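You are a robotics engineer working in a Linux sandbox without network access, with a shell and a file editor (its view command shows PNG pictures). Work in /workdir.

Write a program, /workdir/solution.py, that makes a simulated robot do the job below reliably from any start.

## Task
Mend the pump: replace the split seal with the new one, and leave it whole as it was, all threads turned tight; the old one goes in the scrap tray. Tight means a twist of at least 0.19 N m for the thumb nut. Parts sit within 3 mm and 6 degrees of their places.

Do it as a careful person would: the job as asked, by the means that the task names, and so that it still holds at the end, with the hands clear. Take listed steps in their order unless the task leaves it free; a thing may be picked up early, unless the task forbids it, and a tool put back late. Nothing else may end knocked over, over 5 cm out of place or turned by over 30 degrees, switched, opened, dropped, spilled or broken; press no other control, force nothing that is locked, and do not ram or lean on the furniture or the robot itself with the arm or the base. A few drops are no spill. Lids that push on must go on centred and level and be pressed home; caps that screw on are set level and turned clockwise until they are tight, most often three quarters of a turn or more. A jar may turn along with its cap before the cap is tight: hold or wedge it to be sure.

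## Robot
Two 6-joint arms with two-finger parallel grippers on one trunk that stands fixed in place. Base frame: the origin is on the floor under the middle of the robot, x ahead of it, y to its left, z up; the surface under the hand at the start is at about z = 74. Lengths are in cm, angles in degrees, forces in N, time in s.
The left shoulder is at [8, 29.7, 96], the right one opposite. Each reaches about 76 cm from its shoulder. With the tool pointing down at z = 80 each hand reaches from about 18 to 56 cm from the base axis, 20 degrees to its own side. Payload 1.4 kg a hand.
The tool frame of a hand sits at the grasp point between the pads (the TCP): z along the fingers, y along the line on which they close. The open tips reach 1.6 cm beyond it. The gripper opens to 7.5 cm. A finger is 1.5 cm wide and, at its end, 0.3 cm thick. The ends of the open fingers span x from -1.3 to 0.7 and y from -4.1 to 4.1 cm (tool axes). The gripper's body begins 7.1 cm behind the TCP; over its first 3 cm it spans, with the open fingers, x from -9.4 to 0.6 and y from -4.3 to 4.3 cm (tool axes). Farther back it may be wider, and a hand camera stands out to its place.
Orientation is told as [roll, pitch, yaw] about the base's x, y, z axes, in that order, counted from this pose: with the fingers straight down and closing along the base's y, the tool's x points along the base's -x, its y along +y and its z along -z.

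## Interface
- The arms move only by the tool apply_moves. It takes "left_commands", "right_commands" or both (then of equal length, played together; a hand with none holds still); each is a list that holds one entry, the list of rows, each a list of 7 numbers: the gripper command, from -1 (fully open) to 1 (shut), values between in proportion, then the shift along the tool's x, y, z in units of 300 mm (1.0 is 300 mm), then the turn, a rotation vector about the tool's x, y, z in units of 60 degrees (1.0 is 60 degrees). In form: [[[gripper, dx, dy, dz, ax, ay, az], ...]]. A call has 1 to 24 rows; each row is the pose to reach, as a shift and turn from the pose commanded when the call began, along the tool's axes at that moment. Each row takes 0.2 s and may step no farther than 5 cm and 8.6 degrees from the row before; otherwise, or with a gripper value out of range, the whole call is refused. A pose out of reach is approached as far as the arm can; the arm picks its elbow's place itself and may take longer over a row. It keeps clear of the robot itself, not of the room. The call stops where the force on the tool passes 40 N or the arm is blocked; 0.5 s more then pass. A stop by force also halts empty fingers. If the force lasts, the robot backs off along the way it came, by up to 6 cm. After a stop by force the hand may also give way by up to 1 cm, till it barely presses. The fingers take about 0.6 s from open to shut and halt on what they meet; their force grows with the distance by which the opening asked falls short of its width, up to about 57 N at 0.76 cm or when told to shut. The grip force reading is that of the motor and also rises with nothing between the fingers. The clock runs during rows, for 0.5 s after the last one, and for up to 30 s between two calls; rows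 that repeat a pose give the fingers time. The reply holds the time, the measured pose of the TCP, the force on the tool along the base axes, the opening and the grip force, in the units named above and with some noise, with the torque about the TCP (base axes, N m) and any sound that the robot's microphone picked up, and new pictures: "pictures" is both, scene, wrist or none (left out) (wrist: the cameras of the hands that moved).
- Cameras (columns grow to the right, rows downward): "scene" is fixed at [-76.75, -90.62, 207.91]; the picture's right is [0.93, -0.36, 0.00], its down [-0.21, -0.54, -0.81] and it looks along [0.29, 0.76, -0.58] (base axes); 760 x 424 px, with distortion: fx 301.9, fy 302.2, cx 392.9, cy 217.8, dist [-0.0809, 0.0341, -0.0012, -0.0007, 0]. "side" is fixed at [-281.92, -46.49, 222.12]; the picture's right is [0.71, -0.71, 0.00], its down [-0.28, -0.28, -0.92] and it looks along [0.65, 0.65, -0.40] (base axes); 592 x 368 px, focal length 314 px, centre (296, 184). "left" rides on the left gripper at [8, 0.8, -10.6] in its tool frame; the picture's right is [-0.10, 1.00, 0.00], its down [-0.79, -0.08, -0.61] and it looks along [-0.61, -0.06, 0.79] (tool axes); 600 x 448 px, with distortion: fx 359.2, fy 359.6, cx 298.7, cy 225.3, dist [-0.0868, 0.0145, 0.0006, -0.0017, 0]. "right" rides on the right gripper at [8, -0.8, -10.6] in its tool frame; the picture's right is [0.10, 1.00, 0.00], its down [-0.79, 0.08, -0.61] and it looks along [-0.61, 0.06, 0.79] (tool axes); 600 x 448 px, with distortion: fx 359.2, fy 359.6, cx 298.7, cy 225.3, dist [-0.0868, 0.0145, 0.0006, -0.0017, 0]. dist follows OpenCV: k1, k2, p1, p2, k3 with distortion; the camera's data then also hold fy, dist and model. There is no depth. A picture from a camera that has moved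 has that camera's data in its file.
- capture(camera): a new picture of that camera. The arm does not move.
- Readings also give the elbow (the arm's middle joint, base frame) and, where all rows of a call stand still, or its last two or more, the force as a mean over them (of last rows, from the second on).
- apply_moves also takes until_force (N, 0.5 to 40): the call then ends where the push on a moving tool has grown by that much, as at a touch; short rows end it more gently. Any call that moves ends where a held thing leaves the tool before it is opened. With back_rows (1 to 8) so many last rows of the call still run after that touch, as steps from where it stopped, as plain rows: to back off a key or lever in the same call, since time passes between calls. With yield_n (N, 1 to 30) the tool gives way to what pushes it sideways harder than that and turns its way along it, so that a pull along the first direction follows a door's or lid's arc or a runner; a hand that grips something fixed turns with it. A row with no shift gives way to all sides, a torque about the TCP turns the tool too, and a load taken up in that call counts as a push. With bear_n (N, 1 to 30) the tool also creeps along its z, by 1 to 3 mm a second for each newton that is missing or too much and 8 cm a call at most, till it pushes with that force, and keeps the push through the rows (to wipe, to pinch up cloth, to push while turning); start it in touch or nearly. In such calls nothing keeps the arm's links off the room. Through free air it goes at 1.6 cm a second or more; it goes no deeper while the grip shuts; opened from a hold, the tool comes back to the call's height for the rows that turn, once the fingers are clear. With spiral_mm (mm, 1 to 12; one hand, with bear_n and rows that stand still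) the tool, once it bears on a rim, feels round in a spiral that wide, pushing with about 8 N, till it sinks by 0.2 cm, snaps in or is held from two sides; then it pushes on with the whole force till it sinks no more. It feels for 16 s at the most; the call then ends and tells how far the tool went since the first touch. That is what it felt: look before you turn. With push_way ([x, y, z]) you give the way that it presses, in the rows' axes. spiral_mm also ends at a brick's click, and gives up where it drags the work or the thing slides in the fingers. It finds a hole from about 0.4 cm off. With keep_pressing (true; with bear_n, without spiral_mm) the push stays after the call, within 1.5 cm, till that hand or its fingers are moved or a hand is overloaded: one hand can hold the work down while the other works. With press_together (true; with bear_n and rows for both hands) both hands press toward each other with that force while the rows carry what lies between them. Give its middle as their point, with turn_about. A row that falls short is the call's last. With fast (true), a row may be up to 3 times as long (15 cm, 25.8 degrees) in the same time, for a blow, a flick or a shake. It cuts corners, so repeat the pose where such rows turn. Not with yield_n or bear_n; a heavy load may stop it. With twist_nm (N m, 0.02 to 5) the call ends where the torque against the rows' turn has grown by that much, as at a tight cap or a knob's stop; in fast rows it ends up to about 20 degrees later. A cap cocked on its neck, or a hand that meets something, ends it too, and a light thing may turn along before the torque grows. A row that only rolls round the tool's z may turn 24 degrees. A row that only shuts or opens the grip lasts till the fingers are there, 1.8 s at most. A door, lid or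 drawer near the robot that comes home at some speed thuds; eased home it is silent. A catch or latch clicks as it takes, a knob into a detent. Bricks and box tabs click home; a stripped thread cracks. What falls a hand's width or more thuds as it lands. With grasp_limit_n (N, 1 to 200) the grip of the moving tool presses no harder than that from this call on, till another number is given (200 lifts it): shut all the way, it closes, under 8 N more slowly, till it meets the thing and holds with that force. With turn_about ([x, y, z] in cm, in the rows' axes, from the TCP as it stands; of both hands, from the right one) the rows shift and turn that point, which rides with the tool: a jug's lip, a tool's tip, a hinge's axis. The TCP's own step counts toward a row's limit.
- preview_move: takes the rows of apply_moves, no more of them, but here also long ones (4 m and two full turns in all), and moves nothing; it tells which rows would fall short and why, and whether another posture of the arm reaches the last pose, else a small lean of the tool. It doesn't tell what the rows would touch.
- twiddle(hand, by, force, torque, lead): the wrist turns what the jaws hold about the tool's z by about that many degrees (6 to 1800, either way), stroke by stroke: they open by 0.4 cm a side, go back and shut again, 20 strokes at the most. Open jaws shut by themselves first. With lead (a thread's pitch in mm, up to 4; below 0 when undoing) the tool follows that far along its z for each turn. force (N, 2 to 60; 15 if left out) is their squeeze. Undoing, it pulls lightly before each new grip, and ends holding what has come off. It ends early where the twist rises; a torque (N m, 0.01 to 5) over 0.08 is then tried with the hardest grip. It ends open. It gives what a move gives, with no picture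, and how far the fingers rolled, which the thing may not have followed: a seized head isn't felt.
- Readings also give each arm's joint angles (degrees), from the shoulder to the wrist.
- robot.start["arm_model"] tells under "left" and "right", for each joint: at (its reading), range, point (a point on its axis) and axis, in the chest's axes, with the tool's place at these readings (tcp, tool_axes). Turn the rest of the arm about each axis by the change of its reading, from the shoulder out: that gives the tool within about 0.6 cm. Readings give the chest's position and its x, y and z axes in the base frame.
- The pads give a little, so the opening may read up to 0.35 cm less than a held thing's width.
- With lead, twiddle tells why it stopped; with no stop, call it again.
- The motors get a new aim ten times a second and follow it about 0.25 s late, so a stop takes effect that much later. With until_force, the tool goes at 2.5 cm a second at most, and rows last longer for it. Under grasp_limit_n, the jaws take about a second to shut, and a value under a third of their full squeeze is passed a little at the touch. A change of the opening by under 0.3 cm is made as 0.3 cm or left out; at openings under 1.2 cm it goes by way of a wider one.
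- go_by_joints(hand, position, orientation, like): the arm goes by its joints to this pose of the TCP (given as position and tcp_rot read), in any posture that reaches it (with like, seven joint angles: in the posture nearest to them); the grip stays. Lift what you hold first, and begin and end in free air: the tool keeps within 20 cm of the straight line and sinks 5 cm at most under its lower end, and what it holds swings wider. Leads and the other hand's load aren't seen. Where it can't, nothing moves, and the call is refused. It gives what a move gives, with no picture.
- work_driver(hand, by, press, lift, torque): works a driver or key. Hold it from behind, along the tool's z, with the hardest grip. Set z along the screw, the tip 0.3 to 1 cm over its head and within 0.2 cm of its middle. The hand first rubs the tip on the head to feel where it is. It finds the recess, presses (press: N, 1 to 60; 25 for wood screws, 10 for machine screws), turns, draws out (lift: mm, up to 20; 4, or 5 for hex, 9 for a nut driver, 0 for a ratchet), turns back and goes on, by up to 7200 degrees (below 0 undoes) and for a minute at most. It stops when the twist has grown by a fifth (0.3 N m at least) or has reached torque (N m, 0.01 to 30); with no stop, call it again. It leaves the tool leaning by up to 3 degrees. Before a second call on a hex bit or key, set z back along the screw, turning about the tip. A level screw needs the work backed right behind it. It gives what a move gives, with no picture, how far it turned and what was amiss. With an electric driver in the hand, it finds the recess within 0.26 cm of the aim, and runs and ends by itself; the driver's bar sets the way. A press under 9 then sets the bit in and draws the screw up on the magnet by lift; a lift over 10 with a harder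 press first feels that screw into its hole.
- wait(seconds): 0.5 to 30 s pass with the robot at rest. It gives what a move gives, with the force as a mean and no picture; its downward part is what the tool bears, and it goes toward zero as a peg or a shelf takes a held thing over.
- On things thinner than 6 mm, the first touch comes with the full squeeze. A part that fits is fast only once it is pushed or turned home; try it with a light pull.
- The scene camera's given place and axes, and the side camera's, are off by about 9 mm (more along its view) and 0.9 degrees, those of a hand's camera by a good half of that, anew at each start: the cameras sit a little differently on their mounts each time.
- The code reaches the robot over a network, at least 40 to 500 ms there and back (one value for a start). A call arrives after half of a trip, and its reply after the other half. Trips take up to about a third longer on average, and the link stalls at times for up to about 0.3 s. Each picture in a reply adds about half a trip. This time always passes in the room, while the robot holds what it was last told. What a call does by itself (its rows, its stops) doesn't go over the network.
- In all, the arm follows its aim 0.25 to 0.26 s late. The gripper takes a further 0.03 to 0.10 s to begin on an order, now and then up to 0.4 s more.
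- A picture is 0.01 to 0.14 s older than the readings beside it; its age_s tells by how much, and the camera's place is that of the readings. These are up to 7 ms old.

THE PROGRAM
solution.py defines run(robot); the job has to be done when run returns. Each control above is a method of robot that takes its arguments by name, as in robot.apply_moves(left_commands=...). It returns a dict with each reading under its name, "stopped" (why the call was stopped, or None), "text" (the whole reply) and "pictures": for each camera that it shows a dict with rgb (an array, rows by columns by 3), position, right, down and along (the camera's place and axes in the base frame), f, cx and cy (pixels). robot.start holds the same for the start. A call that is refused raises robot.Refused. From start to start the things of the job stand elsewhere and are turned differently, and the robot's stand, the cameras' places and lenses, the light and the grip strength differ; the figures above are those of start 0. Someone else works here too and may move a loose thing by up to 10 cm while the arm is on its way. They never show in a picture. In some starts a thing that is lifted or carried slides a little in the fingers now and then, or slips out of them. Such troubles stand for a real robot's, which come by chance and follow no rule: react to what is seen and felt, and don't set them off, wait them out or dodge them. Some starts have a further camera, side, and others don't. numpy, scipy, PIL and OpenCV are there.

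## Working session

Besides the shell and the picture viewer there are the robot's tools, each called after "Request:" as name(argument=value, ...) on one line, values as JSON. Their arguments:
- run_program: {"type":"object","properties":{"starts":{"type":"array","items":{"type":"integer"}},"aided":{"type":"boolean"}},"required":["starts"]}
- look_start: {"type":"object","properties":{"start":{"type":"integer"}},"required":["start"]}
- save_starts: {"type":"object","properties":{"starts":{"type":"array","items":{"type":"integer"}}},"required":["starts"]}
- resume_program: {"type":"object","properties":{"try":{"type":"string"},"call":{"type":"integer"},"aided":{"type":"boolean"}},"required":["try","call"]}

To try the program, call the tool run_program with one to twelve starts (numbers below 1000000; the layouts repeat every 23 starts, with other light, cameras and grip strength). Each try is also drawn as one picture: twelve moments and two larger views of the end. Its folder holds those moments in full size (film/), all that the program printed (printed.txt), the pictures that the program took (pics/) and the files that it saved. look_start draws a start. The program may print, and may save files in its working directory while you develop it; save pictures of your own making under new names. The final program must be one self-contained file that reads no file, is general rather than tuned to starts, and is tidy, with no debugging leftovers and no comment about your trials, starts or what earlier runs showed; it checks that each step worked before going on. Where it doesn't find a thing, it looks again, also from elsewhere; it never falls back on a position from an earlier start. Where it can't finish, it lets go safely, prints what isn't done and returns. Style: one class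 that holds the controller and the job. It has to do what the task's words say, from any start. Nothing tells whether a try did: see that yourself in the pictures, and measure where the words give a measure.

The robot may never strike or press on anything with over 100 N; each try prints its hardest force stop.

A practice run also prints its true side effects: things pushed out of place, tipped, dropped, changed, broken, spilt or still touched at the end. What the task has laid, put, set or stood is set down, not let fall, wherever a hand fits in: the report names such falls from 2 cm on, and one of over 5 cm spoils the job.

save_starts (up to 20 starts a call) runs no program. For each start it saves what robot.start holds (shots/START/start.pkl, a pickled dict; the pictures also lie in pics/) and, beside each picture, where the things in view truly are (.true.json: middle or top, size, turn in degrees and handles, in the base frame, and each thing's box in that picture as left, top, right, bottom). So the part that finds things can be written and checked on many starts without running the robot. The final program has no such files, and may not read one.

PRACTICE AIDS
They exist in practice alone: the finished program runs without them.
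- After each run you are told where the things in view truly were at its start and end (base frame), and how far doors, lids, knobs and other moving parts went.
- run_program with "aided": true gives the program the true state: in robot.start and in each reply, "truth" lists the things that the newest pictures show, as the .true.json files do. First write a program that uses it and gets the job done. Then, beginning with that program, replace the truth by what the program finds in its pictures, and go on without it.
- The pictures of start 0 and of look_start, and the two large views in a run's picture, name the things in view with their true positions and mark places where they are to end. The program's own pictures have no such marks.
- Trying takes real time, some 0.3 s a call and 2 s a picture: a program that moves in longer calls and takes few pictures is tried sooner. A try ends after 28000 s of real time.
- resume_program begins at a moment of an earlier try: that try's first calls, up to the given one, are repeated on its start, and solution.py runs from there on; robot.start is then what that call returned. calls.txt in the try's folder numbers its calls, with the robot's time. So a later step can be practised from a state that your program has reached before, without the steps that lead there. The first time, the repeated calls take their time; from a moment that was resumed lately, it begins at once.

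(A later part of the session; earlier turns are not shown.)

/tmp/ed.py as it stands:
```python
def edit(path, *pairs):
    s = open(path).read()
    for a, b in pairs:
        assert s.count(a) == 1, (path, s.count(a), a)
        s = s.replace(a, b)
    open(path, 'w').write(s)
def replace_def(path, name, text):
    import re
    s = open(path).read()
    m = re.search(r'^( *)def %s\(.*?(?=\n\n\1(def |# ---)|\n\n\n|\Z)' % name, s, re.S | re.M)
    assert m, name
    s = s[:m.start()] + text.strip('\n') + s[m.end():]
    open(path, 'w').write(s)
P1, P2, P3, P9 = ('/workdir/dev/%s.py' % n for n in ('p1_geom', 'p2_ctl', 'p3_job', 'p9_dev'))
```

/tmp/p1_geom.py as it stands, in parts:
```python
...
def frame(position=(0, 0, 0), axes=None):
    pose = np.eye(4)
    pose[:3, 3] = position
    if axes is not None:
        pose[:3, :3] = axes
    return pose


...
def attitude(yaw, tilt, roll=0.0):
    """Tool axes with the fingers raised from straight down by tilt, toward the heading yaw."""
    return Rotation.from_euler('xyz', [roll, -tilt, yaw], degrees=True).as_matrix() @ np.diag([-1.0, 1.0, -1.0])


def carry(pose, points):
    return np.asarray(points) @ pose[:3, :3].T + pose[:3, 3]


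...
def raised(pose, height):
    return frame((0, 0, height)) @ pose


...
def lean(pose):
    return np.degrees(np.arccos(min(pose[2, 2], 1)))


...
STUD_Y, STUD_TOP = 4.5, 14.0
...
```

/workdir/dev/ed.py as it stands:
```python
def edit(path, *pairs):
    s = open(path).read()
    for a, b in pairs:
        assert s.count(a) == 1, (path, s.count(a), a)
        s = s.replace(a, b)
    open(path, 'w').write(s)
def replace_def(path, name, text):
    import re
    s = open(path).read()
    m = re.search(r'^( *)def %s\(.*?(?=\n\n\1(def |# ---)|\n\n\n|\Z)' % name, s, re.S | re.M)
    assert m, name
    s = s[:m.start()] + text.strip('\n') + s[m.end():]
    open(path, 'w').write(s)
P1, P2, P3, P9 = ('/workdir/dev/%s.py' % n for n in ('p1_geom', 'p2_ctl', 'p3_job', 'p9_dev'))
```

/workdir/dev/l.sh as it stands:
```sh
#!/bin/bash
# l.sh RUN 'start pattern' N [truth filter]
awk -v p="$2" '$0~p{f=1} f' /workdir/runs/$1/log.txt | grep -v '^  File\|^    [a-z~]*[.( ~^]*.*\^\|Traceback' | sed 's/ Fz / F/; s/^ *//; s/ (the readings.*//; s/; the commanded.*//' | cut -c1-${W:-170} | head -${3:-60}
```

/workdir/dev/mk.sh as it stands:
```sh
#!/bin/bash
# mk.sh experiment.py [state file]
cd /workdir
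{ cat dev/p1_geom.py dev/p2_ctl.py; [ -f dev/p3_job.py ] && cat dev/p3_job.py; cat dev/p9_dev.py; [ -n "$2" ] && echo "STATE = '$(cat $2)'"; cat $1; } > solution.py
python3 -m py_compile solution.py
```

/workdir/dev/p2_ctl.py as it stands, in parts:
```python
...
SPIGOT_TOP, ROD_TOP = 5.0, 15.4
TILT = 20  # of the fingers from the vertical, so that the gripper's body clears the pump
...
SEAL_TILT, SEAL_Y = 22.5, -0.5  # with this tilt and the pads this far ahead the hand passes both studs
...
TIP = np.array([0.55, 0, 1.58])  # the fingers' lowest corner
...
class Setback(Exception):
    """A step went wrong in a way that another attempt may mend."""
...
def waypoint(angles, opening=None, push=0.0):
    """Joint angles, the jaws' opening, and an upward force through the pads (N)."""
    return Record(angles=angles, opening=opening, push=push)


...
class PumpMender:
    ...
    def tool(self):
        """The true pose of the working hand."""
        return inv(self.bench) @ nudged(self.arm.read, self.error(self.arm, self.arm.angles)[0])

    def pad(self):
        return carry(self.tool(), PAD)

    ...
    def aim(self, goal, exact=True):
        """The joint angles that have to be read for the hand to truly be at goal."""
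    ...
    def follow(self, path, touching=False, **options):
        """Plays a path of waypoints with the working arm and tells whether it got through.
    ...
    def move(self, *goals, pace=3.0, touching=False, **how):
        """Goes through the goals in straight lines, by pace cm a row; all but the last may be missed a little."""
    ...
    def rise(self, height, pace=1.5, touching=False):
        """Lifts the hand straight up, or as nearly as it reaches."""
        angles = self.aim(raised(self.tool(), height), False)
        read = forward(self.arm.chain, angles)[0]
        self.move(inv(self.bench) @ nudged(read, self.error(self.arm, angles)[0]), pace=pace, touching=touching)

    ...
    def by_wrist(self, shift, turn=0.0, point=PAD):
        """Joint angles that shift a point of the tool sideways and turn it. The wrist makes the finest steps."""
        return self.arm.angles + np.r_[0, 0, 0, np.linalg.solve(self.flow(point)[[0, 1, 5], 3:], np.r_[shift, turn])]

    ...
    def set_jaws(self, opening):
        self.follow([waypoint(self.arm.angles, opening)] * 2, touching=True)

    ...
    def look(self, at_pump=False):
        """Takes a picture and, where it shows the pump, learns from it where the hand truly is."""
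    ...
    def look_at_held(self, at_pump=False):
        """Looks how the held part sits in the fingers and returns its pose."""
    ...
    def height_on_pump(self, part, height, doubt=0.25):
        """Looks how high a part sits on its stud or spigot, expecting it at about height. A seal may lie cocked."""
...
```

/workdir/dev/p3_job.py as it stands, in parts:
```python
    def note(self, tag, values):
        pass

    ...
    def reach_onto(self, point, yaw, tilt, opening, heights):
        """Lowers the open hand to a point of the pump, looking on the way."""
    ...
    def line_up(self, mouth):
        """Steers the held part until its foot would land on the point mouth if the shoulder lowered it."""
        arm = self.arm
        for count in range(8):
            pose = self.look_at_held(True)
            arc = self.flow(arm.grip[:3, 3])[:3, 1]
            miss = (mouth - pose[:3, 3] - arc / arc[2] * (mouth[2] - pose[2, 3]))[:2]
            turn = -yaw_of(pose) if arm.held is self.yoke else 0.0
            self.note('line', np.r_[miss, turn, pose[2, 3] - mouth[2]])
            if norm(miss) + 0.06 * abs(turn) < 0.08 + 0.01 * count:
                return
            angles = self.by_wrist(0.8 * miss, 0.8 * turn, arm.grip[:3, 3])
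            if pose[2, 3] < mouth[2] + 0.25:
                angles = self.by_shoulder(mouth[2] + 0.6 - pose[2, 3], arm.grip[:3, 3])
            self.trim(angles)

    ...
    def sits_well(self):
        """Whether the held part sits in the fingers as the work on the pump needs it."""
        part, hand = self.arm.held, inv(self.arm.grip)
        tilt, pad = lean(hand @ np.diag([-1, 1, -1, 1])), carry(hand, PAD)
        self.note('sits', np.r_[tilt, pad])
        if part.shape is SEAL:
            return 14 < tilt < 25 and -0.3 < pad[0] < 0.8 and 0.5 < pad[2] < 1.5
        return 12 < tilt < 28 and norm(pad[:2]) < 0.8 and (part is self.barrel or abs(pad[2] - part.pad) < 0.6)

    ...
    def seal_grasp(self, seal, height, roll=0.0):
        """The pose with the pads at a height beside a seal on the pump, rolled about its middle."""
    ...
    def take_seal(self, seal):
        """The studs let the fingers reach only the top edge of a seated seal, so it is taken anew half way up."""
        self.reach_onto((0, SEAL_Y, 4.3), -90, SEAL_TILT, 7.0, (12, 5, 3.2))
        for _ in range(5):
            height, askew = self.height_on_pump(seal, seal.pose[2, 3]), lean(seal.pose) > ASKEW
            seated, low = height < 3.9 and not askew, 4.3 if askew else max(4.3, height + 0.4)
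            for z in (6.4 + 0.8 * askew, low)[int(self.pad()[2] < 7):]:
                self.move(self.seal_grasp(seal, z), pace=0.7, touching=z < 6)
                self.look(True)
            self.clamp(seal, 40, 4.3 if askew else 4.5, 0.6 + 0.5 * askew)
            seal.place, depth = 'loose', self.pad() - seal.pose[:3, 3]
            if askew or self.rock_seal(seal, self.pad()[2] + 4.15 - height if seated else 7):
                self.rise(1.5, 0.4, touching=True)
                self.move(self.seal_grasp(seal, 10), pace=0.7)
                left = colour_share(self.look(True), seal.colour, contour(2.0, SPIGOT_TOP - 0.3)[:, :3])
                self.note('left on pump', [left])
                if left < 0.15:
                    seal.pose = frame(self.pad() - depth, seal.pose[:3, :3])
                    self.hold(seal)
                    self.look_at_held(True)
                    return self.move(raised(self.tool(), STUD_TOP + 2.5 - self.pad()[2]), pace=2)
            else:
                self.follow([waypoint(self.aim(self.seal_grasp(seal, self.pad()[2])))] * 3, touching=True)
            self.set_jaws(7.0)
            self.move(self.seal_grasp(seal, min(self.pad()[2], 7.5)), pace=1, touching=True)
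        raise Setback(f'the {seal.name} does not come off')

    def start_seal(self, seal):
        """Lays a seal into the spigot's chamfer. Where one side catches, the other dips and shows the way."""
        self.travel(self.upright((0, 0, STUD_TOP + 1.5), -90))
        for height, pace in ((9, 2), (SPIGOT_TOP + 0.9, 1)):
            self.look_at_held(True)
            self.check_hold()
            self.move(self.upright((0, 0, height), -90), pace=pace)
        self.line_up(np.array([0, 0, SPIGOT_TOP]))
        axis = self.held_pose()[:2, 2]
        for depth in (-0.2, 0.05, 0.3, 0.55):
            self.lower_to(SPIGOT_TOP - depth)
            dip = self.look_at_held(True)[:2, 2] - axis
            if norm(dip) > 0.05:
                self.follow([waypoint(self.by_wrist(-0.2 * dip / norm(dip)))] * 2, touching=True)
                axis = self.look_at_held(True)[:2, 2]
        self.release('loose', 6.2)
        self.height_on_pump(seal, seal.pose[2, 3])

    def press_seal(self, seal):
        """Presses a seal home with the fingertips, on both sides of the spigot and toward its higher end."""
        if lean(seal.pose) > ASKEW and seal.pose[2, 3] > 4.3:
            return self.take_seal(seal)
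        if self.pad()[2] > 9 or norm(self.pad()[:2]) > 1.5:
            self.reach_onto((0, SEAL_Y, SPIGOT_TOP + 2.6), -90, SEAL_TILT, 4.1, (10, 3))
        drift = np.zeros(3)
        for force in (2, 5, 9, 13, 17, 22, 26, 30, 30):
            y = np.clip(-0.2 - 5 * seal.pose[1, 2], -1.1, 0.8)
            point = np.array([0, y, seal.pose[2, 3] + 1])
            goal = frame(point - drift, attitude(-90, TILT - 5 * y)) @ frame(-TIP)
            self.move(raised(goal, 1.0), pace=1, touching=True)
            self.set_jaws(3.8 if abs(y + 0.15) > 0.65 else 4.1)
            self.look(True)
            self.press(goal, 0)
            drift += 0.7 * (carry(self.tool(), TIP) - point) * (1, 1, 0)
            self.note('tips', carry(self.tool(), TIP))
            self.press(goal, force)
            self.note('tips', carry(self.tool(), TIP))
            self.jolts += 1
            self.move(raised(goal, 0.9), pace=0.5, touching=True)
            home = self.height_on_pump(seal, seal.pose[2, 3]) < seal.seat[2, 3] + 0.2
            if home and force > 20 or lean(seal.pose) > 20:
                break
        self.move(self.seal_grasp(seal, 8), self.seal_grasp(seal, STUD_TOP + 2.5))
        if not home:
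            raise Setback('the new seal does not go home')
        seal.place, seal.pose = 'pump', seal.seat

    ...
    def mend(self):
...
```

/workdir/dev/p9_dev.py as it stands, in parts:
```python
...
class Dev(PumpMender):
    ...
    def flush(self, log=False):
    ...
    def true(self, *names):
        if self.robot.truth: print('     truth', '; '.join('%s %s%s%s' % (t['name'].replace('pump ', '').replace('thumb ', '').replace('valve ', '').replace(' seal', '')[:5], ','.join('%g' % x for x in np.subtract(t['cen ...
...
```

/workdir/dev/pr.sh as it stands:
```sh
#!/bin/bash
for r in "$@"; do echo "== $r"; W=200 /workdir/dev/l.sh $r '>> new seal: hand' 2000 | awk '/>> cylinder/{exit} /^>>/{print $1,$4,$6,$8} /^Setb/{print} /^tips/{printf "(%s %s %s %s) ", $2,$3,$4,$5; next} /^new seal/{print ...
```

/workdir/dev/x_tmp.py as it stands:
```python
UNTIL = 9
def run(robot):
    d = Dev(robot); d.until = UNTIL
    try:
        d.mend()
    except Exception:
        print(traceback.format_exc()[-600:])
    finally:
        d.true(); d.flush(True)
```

```bash
cd /workdir && python3 - <<'E'
exec(open('/workdir/dev/ed.py').read())
edit(P3,('''            dip = self.look_at_held(True)[:2, 2] - axis
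            if norm(dip) > 0.05:
                self.follow([waypoint(self.by_wrist(-0.2 * dip / norm(dip)))] * 2, touching=True)
                axis = self.look_at_held(True)[:2, 2]
''','''            pose = self.look_at_held(True)
            dip = pose[:2, 2] - axis
            shift = -0.2 * dip / norm(dip) if norm(dip) > 0.05 else -pose[:2, 3]
            for _ in range(2):
                if norm(shift) > 0.13:
                    self.follow([waypoint(self.by_wrist(shift))] * 2, touching=True)
                    pose = self.look_at_held(True)
                    axis, shift = pose[:2, 2], -pose[:2, 3]
'''),
("-0.3 < pad[0] < 0.8 and 0.5 < pad[2] < 1.5","-0.3 < pad[0] < 0.8 and 0.5 < pad[2] < 1.42"))
replace_def(P3,'press_seal','''
    def press_point(self, seal):
        """Where the fingertips bear on a seal, toward its higher end, and the opening that sets them on its face."""
        top, (slope_x, slope_y, level) = carry(seal.pose, (0, 0, 1)), seal.pose[:3, 2]
        y = np.clip(top[1] - 0.2 - 5 * slope_y, -1.1, 0.8)
        half = np.sqrt(max(2.2 ** 2 - (y - top[1]) ** 2, 1) * (1 - slope_x ** 2))
        height = top[2] + (abs(slope_x) * half - slope_y * (y - top[1])) / level
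        beside_spigot = height < SPIGOT_TOP + 0.6
        return np.array([0 if beside_spigot else top[0], y, height]), max(2 * half - 0.3, 3.8 * beside_spigot)

    def press_seal(self, seal):
        """Presses a seal home with the fingertips, on both sides of the spigot; one that is stuck is taken off."""
        if self.pad()[2] > 9 or norm(self.pad()[:2]) > 1.5:
            self.reach_onto((0, SEAL_Y, SPIGOT_TOP + 3.5), -90, SEAL_TILT, 4.1, (9, 2.5))
        drift, home = np.zeros(3), False
        for force in (2, 4, 7, 10, 13, 17, 22, 26, 26, 28):
            if norm(carry(seal.pose, (0, 0, 0.5))[:2]) > 0.6 or lean(seal.pose) > 20 and force > 10:
                break
            point, opening = self.press_point(seal)
            goal = frame(point - drift, attitude(-90, TILT - 5 * point[1])) @ frame(-TIP)
            self.move(raised(goal, 0.9), pace=0.7, touching=True)
            self.set_jaws(opening)
            self.look(True)
            self.move(goal, pace=0.5, touching=True)
            drift += 0.7 * (carry(self.tool(), TIP) - point) * (1, 1, 0)
            self.note('tips', carry(self.tool(), TIP))
            self.follow([waypoint(self.aim(goal), push=-force * share) for share in (0.4, 0.7, 1, 1)], touching=True)
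            self.note('tips', carry(self.tool(), TIP))
            self.jolts += 1
            self.move(raised(goal, 0.9), pace=0.5, touching=True)
            home = self.height_on_pump(seal, seal.pose[2, 3]) < seal.seat[2, 3] + 0.2
            if home and force > 20:
                break
        if not home and seal.pose[2, 3] > 3.7:
            self.rise(1.5)
            return self.take_seal(seal)
        self.move(self.seal_grasp(seal, 8), self.seal_grasp(seal, STUD_TOP + 2.5))
        if not home:
            raise Setback('the new seal does not go home')
        seal.place, seal.pose = 'pump', seal.seat
''')
edit(P3,('''        self.reach_onto((0, SEAL_Y, 4.3), -90, SEAL_TILT, 7.0, (12, 5, 3.2))
        for _ in range(5):''','''        if self.pad()[2] > 12 or norm(self.pad()[:2]) > 2.5:
            self.reach_onto((0, SEAL_Y, 4.3), -90, SEAL_TILT, 7.0, (12, 5))
        self.move(self.seal_grasp(seal, 7.5), pace=1, opening=7.0)
        for _ in range(5):'''),
("            self.rise(1.5)\n            return self.take_seal(seal)","            return self.take_seal(seal)"),
("        if self.pad()[2] > 9 or norm(self.pad()[:2]) > 1.5:\n            self.reach_onto((0, SEAL_Y, SPIGOT_TOP + 3.5)","        if self.pad()[2] > 12 or norm(self.pad()[:2]) > 2.5:\n            self.reach_onto((0, SEAL_Y, SPIGOT_TOP + 3.5)"))
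E
cat > dev/x_upto.py <<'E'
def run(robot):
    out = sys.stdout; sys.stdout = open('log.txt', 'w')
    d = Dev(robot); d.until = UNTIL
    try:
        d.mend()
    except Exception:
        print(traceback.format_exc()); print(traceback.format_exc()[-400:], file=out)
    finally:
        d.true(); d.flush(True); sys.stdout.close(); sys.stdout = out
        print(' | '.join(l.strip()[:70] for l in open('log.txt') if l.startswith(('Setback', 'Not done', 'The pump')))[-500:])
E
cat > dev/up.sh <<'E'
#!/bin/bash
# up.sh UNTIL RUN CALL
cd /workdir; (echo "UNTIL = $1"; cat dev/x_upto.py) > dev/x_tmp.py; dev/mk.sh dev/x_tmp.py runs/$2/state_$3.txt
E
chmod +x dev/up.sh; dev/up.sh 9 045_start11 221
```

```text
(no output)
```

Request:
resume_program(try="045_start11", call=221, aided=true)

```text
start 11: the program ran to its end; ended at 1020 s after 284 calls; force stops 1, the hardest at 40 N; side effects: none; picture: runs/046_start11/film.png
truly, at the start (base frame, cm): new seal middle [58.4, 11.8, 75.3], turned 25.0 degrees; pump cylinder middle [49.0, 16.0, 82.2], turned -90.0 degrees; pump piston middle [49.0, 16.0, 85.0], turned -90.0 degrees; stroke spacer middle [49.0, 16.0, 82.2], turned -90.0 degrees; guide bush middle [49.0, 16.0, 86.0], turned -90.0 degrees; pump yoke middle [49.0, 16.0, 86.9], turned -90.0 degrees; thumb nut middle [49.0, 20.5, 88.2], turned -90.0 degrees; thumb nut middle [49.0, 11.5, 88.2], turned -90.0 degrees; split seal middle [49.0, 16.0, 78.5], turned -90.0 degrees; scrap tray top [58.0, -10.5, 75.2], turned -90.0 degrees; valve block middle [49.0, 16.0, 81.8], turned -90.0 degrees; service board middle [49.0, 16.0, 74.4], turned -90.0 degrees; orange cloth middle [44.4, -32.4, 76.5], its own corners [[53.0, -29.8, 74.5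], [51.2, -36.8, 74.5], [47.8, -36.5, 75.0], [38.3, -24.0, 74.5]], 26% lying open; scrap tray middle [58.0, -10.5, 76.2], turned -90.0 degrees; cloth tray middle [46.0, -32.5, 75.2], turned -90.0 degrees
truly, at the end (base frame, cm): new seal middle [47.6, 16.6, 78.5], turned 16.0 degrees; pump cylinder middle [40.8, 28.8, 78.0], turned -90.0 degrees; pump piston middle [40.8, 28.8, 81.0], turned -90.0 degrees; guide bush middle [40.7, 28.8, 81.8], turned -90.0 degrees; pump yoke middle [49.7, 33.1, 75.3], turned -90.0 degrees; split seal middle [39.0, 8.0, 75.3], turned -42.0 degrees; scrap tray top [58.0, -10.5, 75.2], turned -90.0 degrees; orange cloth middle [44.4, -32.4, 76.5], its own corners [[53.0, -29.8, 74.5], [51.2, -36.8, 74.5], [47.8, -36.5, 75.0], [38.3, -24.0, 74.5]], 26% lying open; cloth tray middle [46.0, -32.5, 75.2], turned -90.0 degrees; valve block middle [47.6, 16.5, 81.8], turned -81.0 degrees; service board middle [49.0, 16.0, 74.4], turned -90.0 degrees
truly, parts that move: pink mailer lid turns from 90 (shut) to 0 (open) degrees: -0 at the start, -0 to -0 on the way, -0 at the end; pink mailer tuck flap turns from 90 (shut) to 0 (open) degrees: -0 at the start, -0 to -0 on the way, -0 at the end
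Setback: the pump is not where it was. | Setback: stopped in row 2 (left hand): the force on the tool passed it | The pump is mended, and the old seal lies in the scrap tray.
```

```bash
cd /workdir && sed -i "s/'>> new seal: hand'/'>> new seal: [hl]'/" dev/pr.sh && N=30 dev/pr.sh 046_start11; dev/up.sh 9 045_start7 244
```

```text
== 046_start11
>> loose pump 221
(-0.38 -0.73 6.43 F1.8) (-0.47 -0.77 6.23 F2.5)  => xy -0.15 -0.02 z 4.43 rx -6.81 ry -10.63 q 0.33
on pump new seal -0.05 0.13 4.38 -8.29 -21.99 1.37 0.71 116 F-1.8 w 3.37 v91 r0.53/265
(-0.48 -0.63 6.22 F2.6) (-0.52 -0.47 6.08 F4.3)  => xy 0.02 -0.02 z 3.89 rx -12.13 ry -0.79 q 0.28
on pump new seal -0.04 0.06 4.36 -8.09 -22 1.35 0.73 113 F-2.2 w 3.37 v93 r0.48/305
(-0.55 -0.56 6.31 F1.9) (-1.13 -0.35 5.61 F6.8)  => xy -0.01 0 z 3.83 rx -12.38 ry -1.05 q 0.28
on pump new seal -0.05 0.11 4.35 -8.35 -22.18 1.38 0.75 115 F-2.1 w 3.37 v95 r0.55/301
(-0.4 -0.63 6.21 F2.4) (-0.57 -0.66 5.94 F10.2)  => xy -0.06 0.03 z 3.68 rx -5.49 ry 1.85 q 0.27
on pump new seal -0.04 0.14 4.37 -8.11 -22.09 1.34 0.73 115 F-2.9 w 3.37 v97 r0.53/308
 => xy -0.09 0.02 z 4.05 rx 6.75 ry -11.67 q 0.36
on pump new seal -0.05 0.01 4.31 -8.93 -22.75 1.45 0.66 114 F-0.8 w 6.97 v98 r0.51/386
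Setback: the pump is not where it was.
>> loose pump 265
(-0.27 -0.72 6.19 F1.7) (-1.05 -0.3 5.36 F1.2)  => xy -0.04 0.03 z 3.99 rx 7.23 ry 2.04 q 0.18
on pump new seal 0.23 -0.15 4.41 5.47 29.26 1.33 0.7 103 F-1.8 w 3.4 v107 r0.45/293
(0.58 -0.03 6.56 F2.0) (0.54 0.05 6.39 F6.9)  => xy -0.05 0.02 z 4.07 rx 2.64 ry 0.17 q 0.23
on pump new seal 0.18 -0.1 4.47 5.53 28.88 1.36 0.69 105 F-2.1 w 3.4 v109 r0.56/331
(0.91 -0.05 6.49 F1.8) (0.7 0 6.21 F7.6)  => xy -0.03 0.06 z 4.03 rx 3.26 ry 1.83 q 0.25
on pump new seal 0.21 0.07 4.5 5.17 28.56 1.29 0.71 103 F-1.1 w 3.4 v111 r0.59/331
(0.57 0.14 6.49 F3.5) (0.52 0.43 6.26 F11.0)  => xy -0.03 0.04 z 4.17 rx 9.67 ry 4.4 q 0.21
on pump new seal 0.18 0.01 4.5 4.68 28.61 1.17 0.75 100 F-2.2 w 3.4 v113 r0.57/351
 => xy -0.05 0.01 z 3.97 rx 1.37 ry 1.27 q 0.3
on pump new seal 0.2 0.03 4.43 4.44 28.3 1.12 0.73 110 F0.0 w 7.0 v114 r0.52/315
>> hand pump 310
Setback: stopped in row 2 (left hand): the force on the tool passed its limit at 40 N
>> hand pump 318
>> board pump 325
>> hand pump 337
 => xy -0.02 0 z 4.08 rx 0.55 ry 0.87 q 0.2
on pump new seal 0.19 -0.09 4.47 -4.66 28.92 -1.13 0.67 105 F-1.2 w 6.15 v144 r0.45/288
```

Request:
resume_program(try="045_start7", call=244, aided=true)

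```text
start 7: the program ran to its end; ended at 719 s after 169 calls; force stops 0; side effects: none; picture: runs/047_start7/film.png
truly, at the start (base frame, cm): new seal middle [46.4, -9.7, 75.3], turned -166.0 degrees; pump cylinder middle [49.0, 6.0, 82.2], turned -90.0 degrees; pump piston middle [49.0, 6.0, 85.0], turned -90.0 degrees; stroke spacer middle [49.0, 6.0, 82.2], turned -90.0 degrees; guide bush middle [49.0, 6.0, 86.0], turned -90.0 degrees; pump yoke middle [49.0, 6.0, 86.9], turned -90.0 degrees; thumb nut middle [49.0, 10.5, 88.2], turned -90.0 degrees; thumb nut middle [49.0, 1.5, 88.2], turned -90.0 degrees; split seal middle [49.0, 6.0, 78.5], turned -90.0 degrees; scrap tray top [58.0, -20.5, 75.2], turned -90.0 degrees; valve block middle [49.0, 6.0, 81.8], turned -90.0 degrees; service board middle [49.0, 6.0, 74.4], turned -90.0 degrees; scrap tray middle [58.0, -20.5, 76.2], turned -90.0 degrees
truly, at the end (base frame, cm): new seal middle [48.6, 5.9, 78.6], turned 168.0 degrees; pump cylinder middle [40.8, 18.9, 78.0], turned -90.0 degrees; pump piston middle [40.8, 18.9, 80.7], turned -90.0 degrees; guide bush middle [40.7, 18.9, 81.8], turned -91.0 degrees; pump yoke middle [50.0, 23.1, 75.3], turned -90.0 degrees; thumb nut middle [40.2, 32.9, 75.6], turned -50.0 degrees; thumb nut middle [39.8, 27.0, 75.6], turned -82.0 degrees; split seal middle [39.3, -2.1, 75.3], turned -46.0 degrees; scrap tray top [58.0, -20.5, 75.2], turned -90.0 degrees; orange cloth middle [44.4, -42.4, 76.5], its own corners [[53.0, -39.8, 74.5], [51.2, -46.8, 74.5], [47.8, -46.5, 75.0], [38.3, -34.0, 74.5]], 26% lying open; cloth tray middle [46.0, -42.5, 75.2], turned -90.0 degrees; scrap tray middle [58.0, -20.5, 76.2], turned -90.0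 degrees; valve block middle [48.6, 5.9, 81.8], turned -87.0 degrees
The pump is mended, and the old seal lies in the scrap tray.
```

```bash
cd /workdir && N=30 dev/pr.sh 047_start7; dev/up.sh 9 045_start12 197
```

```text
== 047_start7
>> loose pump 244
(0.11 0.83 6 F2.5) (0.09 0.81 5.94 F5.3)  => xy -0.04 0 z 4.12 rx 13.79 ry 0.31 q 0.2
on pump new seal -0.03 -0.28 4.25 23.91 -2.77 0.48 0.79 79 F-1.1 w 3.22 v103 r0.55/394
(-0.14 0.73 5.98 F3.3) (-0.14 0.85 5.9 F4.3)  => xy -0.02 -0.13 z 4.4 rx 24.22 ry -2.16 q 0.69
(-0.06 0.83 5.97 F1.8) (-0.12 0.92 5.85 F8.3)  => xy -0.03 -0.08 z 4.62 rx 19.91 ry -1.58 q 0.4
on pump new seal -0.02 -0.24 4.27 23.62 -2.46 0.41 0.8 86 F-2.3 w 3.22 v107 r0.49/415
(-0.18 0.98 5.95 F4.7) (-0.3 0.99 5.75 F10.7)  => xy 0 -0.11 z 4.56 rx 20.3 ry -2.04 q 0.44
on pump new seal -0.01 -0.29 4.21 23.5 -2.37 0.39 0.77 86 F-1.5 w 2.92 v109 r0.56/401
 => xy 0.02 -0.01 z 4.26 rx 18.57 ry -1.5 q 0.33
on pump new seal 0.01 -0.21 4.26 23.38 -2.4 0.4 0.75 103 F-0.6 w 6.93 v110 r0.55/291
 => xy 0.08 -0.01 z 3.81 rx 9.8 ry 4.11 q 0.2
on pump new seal 0.13 -0.39 4.35 23.12 17.83 0.91 0.72 97 F0.9 w 7.02 v114 r0.55/339
>> hand pump 300
>> board pump 307
>> hand pump 316
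>> board pump 323
>> hand pump 336
 => xy 0.02 -0.13 z 4.74 rx -7.66 ry -0.63 q 0.78
>> loose pump 362
(0.03 -0.93 5.86 F1.8) (0.04 -0.84 5.68 F2.6)  => xy 0.02 -0.06 z 4.59 rx -4.08 ry -0.05 q 0.76
(0.01 -0.63 5.68 F3.7) (0.07 -0.43 5.57 F6.9)  => xy 0.01 -0.09 z 4.58 rx -3.85 ry -0.02 q 0.74
(0.05 -0.61 5.7 F0.1) (0.07 -0.33 5.49 F10.0)  => xy 0.02 -0.08 z 4.56 rx -4.06 ry -0.08 q 0.75
(-0.05 -0.52 5.62 F3.2) (-0.07 -0.22 5.41 F10.9)  => xy 0.01 -0.09 z 4.55 rx -4.4 ry -0.27 q 0.72
(0.15 -0.6 5.61 F3.3) (0 -0.42 5.21 F13.5)  => xy -0.02 -0.11 z 4.39 rx -9.88 ry 0.36 q 0.71
(-0.15 -0.93 5.5 F0.7) (-0.47 -0.94 4.22 F13.9)  => xy -0.03 -0.04 z 3.65 rx 9.56 ry 0.03 q 0.77
(0.12 0.43 4.82 F2.2) (-0.24 0.7 3.87 F20.3)  => xy -0.03 -0.03 z 3.33 rx -2.34 ry -0.76 q 0.74
```

Request:
resume_program(try="045_start12", call=197, aided=true)

```text
start 12: the program ran to its end; ended at 431 s after 72 calls; force stops 0; side effects: none; picture: runs/048_start12/film.png
truly, at the start (base frame, cm): new seal middle [51.4, 5.3, 75.3], turned 146.0 degrees; pump cylinder middle [49.0, 21.0, 82.2], turned -90.0 degrees; pump piston middle [49.0, 21.0, 85.0], turned -90.0 degrees; stroke spacer middle [49.0, 21.0, 82.2], turned -90.0 degrees; guide bush middle [49.0, 21.0, 86.0], turned -90.0 degrees; pump yoke middle [49.0, 21.0, 86.9], turned -90.0 degrees; thumb nut middle [49.0, 25.5, 88.2], turned -90.0 degrees; thumb nut middle [49.0, 16.5, 88.2], turned -90.0 degrees; split seal middle [49.0, 21.0, 78.5], turned -90.0 degrees; scrap tray top [58.0, -5.5, 75.2], turned -90.0 degrees; orange cloth middle [44.4, -27.3, 76.5], its own corners [[53.0, -24.8, 74.5], [51.2, -31.8, 74.5], [47.8, -31.5, 75.0], [38.3, -19.0, 74.5]], 26% lying open; cloth tray middle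 [46.0, -27.5, 75.2], turned -90.0 degrees; scrap tray middle [58.0, -5.5, 76.2], turned -90.0 degrees; valve block middle [49.0, 21.0, 81.8], turned -90.0 degrees; service board middle [49.0, 21.0, 74.4], turned -90.0 degrees
truly, at the end (base frame, cm): new seal middle [49.0, 21.1, 78.5], turned 85.0 degrees; pump cylinder middle [41.2, 34.0, 78.0], turned -90.0 degrees; pump yoke middle [50.2, 38.0, 75.3], turned -90.0 degrees; split seal middle [39.1, 13.1, 75.3], turned -16.0 degrees; scrap tray top [58.0, -5.5, 75.2], turned -90.0 degrees; orange cloth middle [44.4, -27.3, 76.5], its own corners [[53.0, -24.8, 74.5], [51.2, -31.8, 74.5], [47.8, -31.5, 75.0], [38.3, -19.0, 74.5]], 26% lying open; cloth tray middle [46.0, -27.5, 75.2], turned -90.0 degrees; valve block middle [49.0, 21.0, 81.8], turned -91.0 degrees; service board middle [49.0, 21.0, 74.4], turned -90.0 degrees
The pump is mended, and the old seal lies in the scrap tray.
```

```bash
cd /workdir && N=30 dev/pr.sh 048_start12
```

```text
== 048_start12
>> loose pump 197
(-0.08 0.45 6.3 F2.1) (-0.34 0.52 5.94 F2.6)  => xy -0.07 -0.06 z 4.76 rx 11 ry -1.38 q 0.76
(-0.04 0.45 5.97 F1.3) (-0.13 0.42 5.85 F4.7)  => xy -0.06 -0.03 z 4.74 rx 10.84 ry -1.25 q 0.77
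(-0.13 0.56 6.03 F1.8) (-0.28 0.75 5.8 F8.1)  => xy -0.06 -0.07 z 4.75 rx 11.05 ry -1.24 q 0.78
(-0.27 0.44 5.96 F1.4) (-0.39 0.49 5.75 F11.0)  => xy -0.06 -0.06 z 4.74 rx 11.06 ry -1.24 q 0.78
(0.04 0.53 5.96 F2.4) (-0.1 0.62 5.68 F12.6)  => xy -0.04 -0.07 z 4.75 rx 10.93 ry -1.14 q 0.79
(-0.13 0.49 6.04 F1.1) (-0.38 0.59 5.56 F16.3)  => xy -0.04 -0.07 z 4.74 rx 11.21 ry -0.95 q 0.79
(-0.12 0.47 5.96 F2.0) (-0.32 0.83 5.45 F21.2)  => xy -0.03 -0.15 z 4.76 rx 11.67 ry -1 q 0.76
(-0.07 0.5 5.93 F3.6) (-0.5 0.79 5.24 F23.3)  => xy -0.02 -0.05 z 4.69 rx 12.28 ry -0.43 q 0.78
(0.03 0.62 5.94 F1.2) (-0.42 1.23 4.12 F21.7)  => xy -0.01 0.01 z 3.77 rx -6.25 ry 0.28 q 0.71
(0.01 -0.71 4.97 F1.0) (-0.48 -0.22 3.67 F25.3)  => xy -0.02 0.06 z 3.27 rx 0.15 ry 0.07 q 0.67
```

```bash
cd /workdir && W=125 dev/l.sh 046_start11 'tips -0.57 -0.66' 200 | sed 's/; cylin.*; block/; block/; s/; cylin.*//' | grep -v '^tips\|^new seal.* 0\.[123][0-9]* F\|^locate\|^pick\|reg False q 0.[45]' | head -90
```

```text
on pump new seal -0.04 0.14 4.37 -8.11 -22.09 1.34 0.73 115 F-2.9 w 3.37 v97 r0.53/308
on pump new seal -0.05 0.01 4.31 -8.93 -22.75 1.45 0.66 114 F-0.8 w 6.97 v98 r0.51/386
[call 258 stopped: stopped in row 9 (left hand): the held thing left the tool
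v101 reg False q 0.14 n 382 step [-0.02  0.23 -0.05  0.07  0.06 -0.11]
v101 reg False q 0.20 n 385 step [ 0.69  0.71 -0.02  0.07 -0.25  0.63]
strained -0.25 0.33 -0.27 0.39 0.49 -1.36 0.19 F0.9 w 4.28 v101 X0.20/385
Setback: the pump is not where it was.
truth new 0.3,-0.2,8.4 t12
v102 reg False q 0.29 n 300 step [ 0.54 -0.74  0.18 -0.37 -0.82  2.22]
v103 reg False q 0.33 n 680 step [ 0.66 -0.18  0.1  -0.17 -0.31 -2.33]
pump -1.39 0.72 0.05 -0.14 -0.09 9 0.59 696 F-1.6 w 7.48 v103 X0.33/680
truth new 0.5,0,4.9 t30
>> new seal: loose -> pump call 265 t 591.3 left
on pump new seal 0.23 -0.15 4.41 5.47 29.26 1.33 0.7 103 F-1.8 w 3.4 v107 r0.45/293
on pump new seal 0.18 -0.1 4.47 5.53 28.88 1.36 0.69 105 F-2.1 w 3.4 v109 r0.56/331
on pump new seal 0.21 0.07 4.5 5.17 28.56 1.29 0.71 103 F-1.1 w 3.4 v111 r0.59/331
on pump new seal 0.18 0.01 4.5 4.68 28.61 1.17 0.75 100 F-2.2 w 3.4 v113 r0.57/351
on pump new seal 0.2 0.03 4.43 4.44 28.3 1.12 0.73 110 F0.0 w 7.0 v114 r0.52/315
[call 305 stopped: stopped in row 5 (left hand): the held thing left the tool
left on pump 0 F-1.7 w 4.25 v117 r0.42/341
held 0.75 -0.04 9.63 -19.33 27.6 -88.39 0.59 F-1.7 w 4.25 v118 r0.53/274
truth new 1.2,-0.1,16.8 t27
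>> new seal: hand -> pump call 310 t 691.9 left
sits 35.02 0.52 0.13 0.35 F-0.5 w 4.25 v118 r0.53/274
v119 reg True q 0.49 n 280 step [-0.14  0.37 -0.32 -0.18  0.04 -0.12]
held -1.57 -13.52 2.58 -14.92 -5.78 44.54 0.66 F-0.5 w 4.25 v119 r0.49/280
[call 315 stopped: stopped in row 2 (left hand): the force on the tool passed its limit at 40 N
Setback: stopped in row 2 (left hand): the force on the tool passed its limit at 40 N
truth new 1.3,-14.2,1.9 t15
held -0.38 -14.84 3.31 -19.45 -8.29 43.49 0.67 F-2.9 w 4.25 v121 r0.57/327
truth new 1.6,-14.5,3.6 t16
>> new seal: hand -> pump call 318 t 705.4 left
sits 35.93 0.42 0.07 0.38 F-2.9 w 4.25 v121 r0.57/327
held -0.65 -14.65 3.62 -18.84 -8.24 42.79 0.67 F-0.2 w 4.25 v122 r0.52/327
truth new 0.4,-13.6,0.5
>> new seal: board -> pump call 325 t 717.6 left
held -1.68 -13.9 2.45 0.14 -1.02 -131.08 0.9 F-1.0 w 4.9 v128 X0.57/134
truth new 0.6,-13.7,2.9 t1
>> new seal: hand -> pump call 337 t 739.5 left
sits 19.59 0.32 0.01 1 F-1.0 w 4.9 v128 X0.57/134
held 0 -0.13 15.27 0.03 0.5 -89.8 0.89 F0.6 w 4.9 v129 r0.58/315
sits 19.37 0.29 0.02 1.02 F0.6 w 4.9 v129 r0.58/315
held -0.31 0.02 8.45 0.37 1.14 -89.65 0.8 F1.1 w 4.9 v130 r0.52/321
sits 19.58 0.31 0.01 1.01 F1.1 w 4.9 v130 r0.52/321
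held -0.12 0.17 5.59 0.24 0.72 -89.17 0.75 F1.0 w 4.9 v131 r0.49/270
line 0.32 -0.26 0 0.59 F1.0 w 4.9 v131 r0.49/270
held 0.05 0.05 5.63 0.31 0.22 -88.86 0.74 F0.5 w 4.9 v132 r0.45/268
line 0.16 -0.14 0 0.63 F0.5 w 4.9 v132 r0.45/268
held 0.11 0.03 5.65 0.48 0.12 -88.96 0.74 F0.4 w 4.9 v133 r0.46/269
line 0.1 -0.13 0 0.65 F0.4 w 4.9 v133 r0.46/269
held 0.13 -0.01 5.65 0.45 0.2 -88.9 0.74 F-0.5 w 4.9 v134 r0.47/270
line 0.09 -0.09 0 0.65 F-0.5 w 4.9 v134 r0.47/270
held 0.24 -0.12 5.74 0.51 0.09 -88.94 0.73 F0.0 w 4.9 v135 r0.41/275
line 0.01 0 0 0.74 F0.0 w 4.9 v135 r0.41/275
held 0.17 -0.05 5.04 0.48 0.49 -88.8 0.74 F0.9 w 4.9 v136 r0.42/273
held 0.14 -0.06 5.08 0.3 0.53 -88.75 0.71 F-0.2 w 4.9 v137 r0.48/247
held 0.13 -0.08 5.08 0.29 0.5 -88.79 0.71 F-0.5 w 4.9 v138 r0.48/246
held 0.1 -0.08 4.96 0.4 0.55 -88.81 0.71 F0.8 w 4.9 v139 r0.43/247
held 0.09 -0.04 4.82 -0.31 0.24 -88.78 0.72 F0.5 w 4.9 v140 r0.47/249
held 0.05 0.01 4.67 -3.87 -0.95 -88.89 0.7 F0.8 w 4.9 v141 r0.47/258
held 0.26 -0.2 4.75 -3.98 -1.85 -88.62 0.23 F-0.4 w 4.86 v142 r0.45/269
held 0.11 0.14 4.67 -3.59 -1.03 -88.49 0.22 F0.2 w 4.86 v143 r0.47/258
on pump new seal 0.19 -0.09 4.47 -4.66 28.92 -1.13 0.67 105 F-1.2 w 6.15 v144 r0.45/288
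truth new 0.4,0.1,4.9 t29
>> new seal: loose -> pump call 369 t 782.9 left
on pump new seal 0.18 0 4.54 -4.71 28.86 -1.14 0.69 108 F-2.1 w 3.37 v146 r0.55/315
on pump new seal 0.18 -0.02 4.55 -4.57 28.75 -1.11 0.71 108 F-2.3 w 3.37 v148 r0.55/324
on pump new seal 0.2 0.05 4.53 -3.86 27.96 -0.98 0.69 108 F-1.0 w 3.37 v150 r0.55/321
on pump new seal 0.2 0.12 4.57 -3.52 27.94 -0.9 0.68 108 F-1.9 w 3.37 v152 r0.57/328
on pump new seal 0.2 -0.01 4.41 -4.83 28.13 -1.2 0.67 121 F-0.5 w 6.97 v153 r0.51/314
[call 406 stopped: stopped in row 8 (left hand): the held thing left the tool
v156 reg False q 0.29 n 344 step [ 0.12  0.08 -0.04  0.05  0.12  0.8 ]
v156 reg False q 0.36 n 344 step [ 0.23 -0.07 -0.16  0.06  0.9   0.01]
strained 0.03 0.02 0.11 -0.3 -1.72 0.51 0.5 F-3.2 w 4.22 v156 X0.36/344
left on pump 0 F-3.2 w 4.22 v156 X0.36/344
v157 reg False q 0.37 n 271 step [ 0.17  0.09 -0.04  0.02  0.32  0.94]
held 1.03 0.1 9.33 -25.06 18.7 -88.8 0.66 F-3.2 w 4.22 v157 r0.40/272
truth new 1.3,0.1,16 t25
>> new seal: hand -> pump call 410 t 868.7 left
sits 26.96 0.54 -0.04 0.66 F-0.1 w 4.22 v157 r0.40/272
held -1.86 -13.8 2.61 -5.77 12.24 -134.17 0.71 F1.3 w 4.22 v158 X0.46/105
truth new 0.1,-13.7,0.5
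>> new seal: board -> pump call 417 t 880.8 left
held 0.54 -13.25 2.49 1.11 1.37 -56.69 0.86 F-0.8 w 4.83 v165 X0.50/121
truth new 1.7,-13,2.9 t2
>> new seal: hand -> pump call 430 t 902.0 left
sits 20.07 0.52 0 1 F-0.8 w 4.83 v165 X0.50/121
held -0.12 0.23 15.01 -0.1 0.75 -90.42 0.86 F1.0 w 4.83 v166 r0.59/312
sits 20.17 0.54 -0.01 0.98 F1.0 w 4.83 v166 r0.59/312
held -0.2 0.01 8.88 0.51 0.63 -90.7 0.75 F1.1 w 4.83 v167 r0.54/307
```

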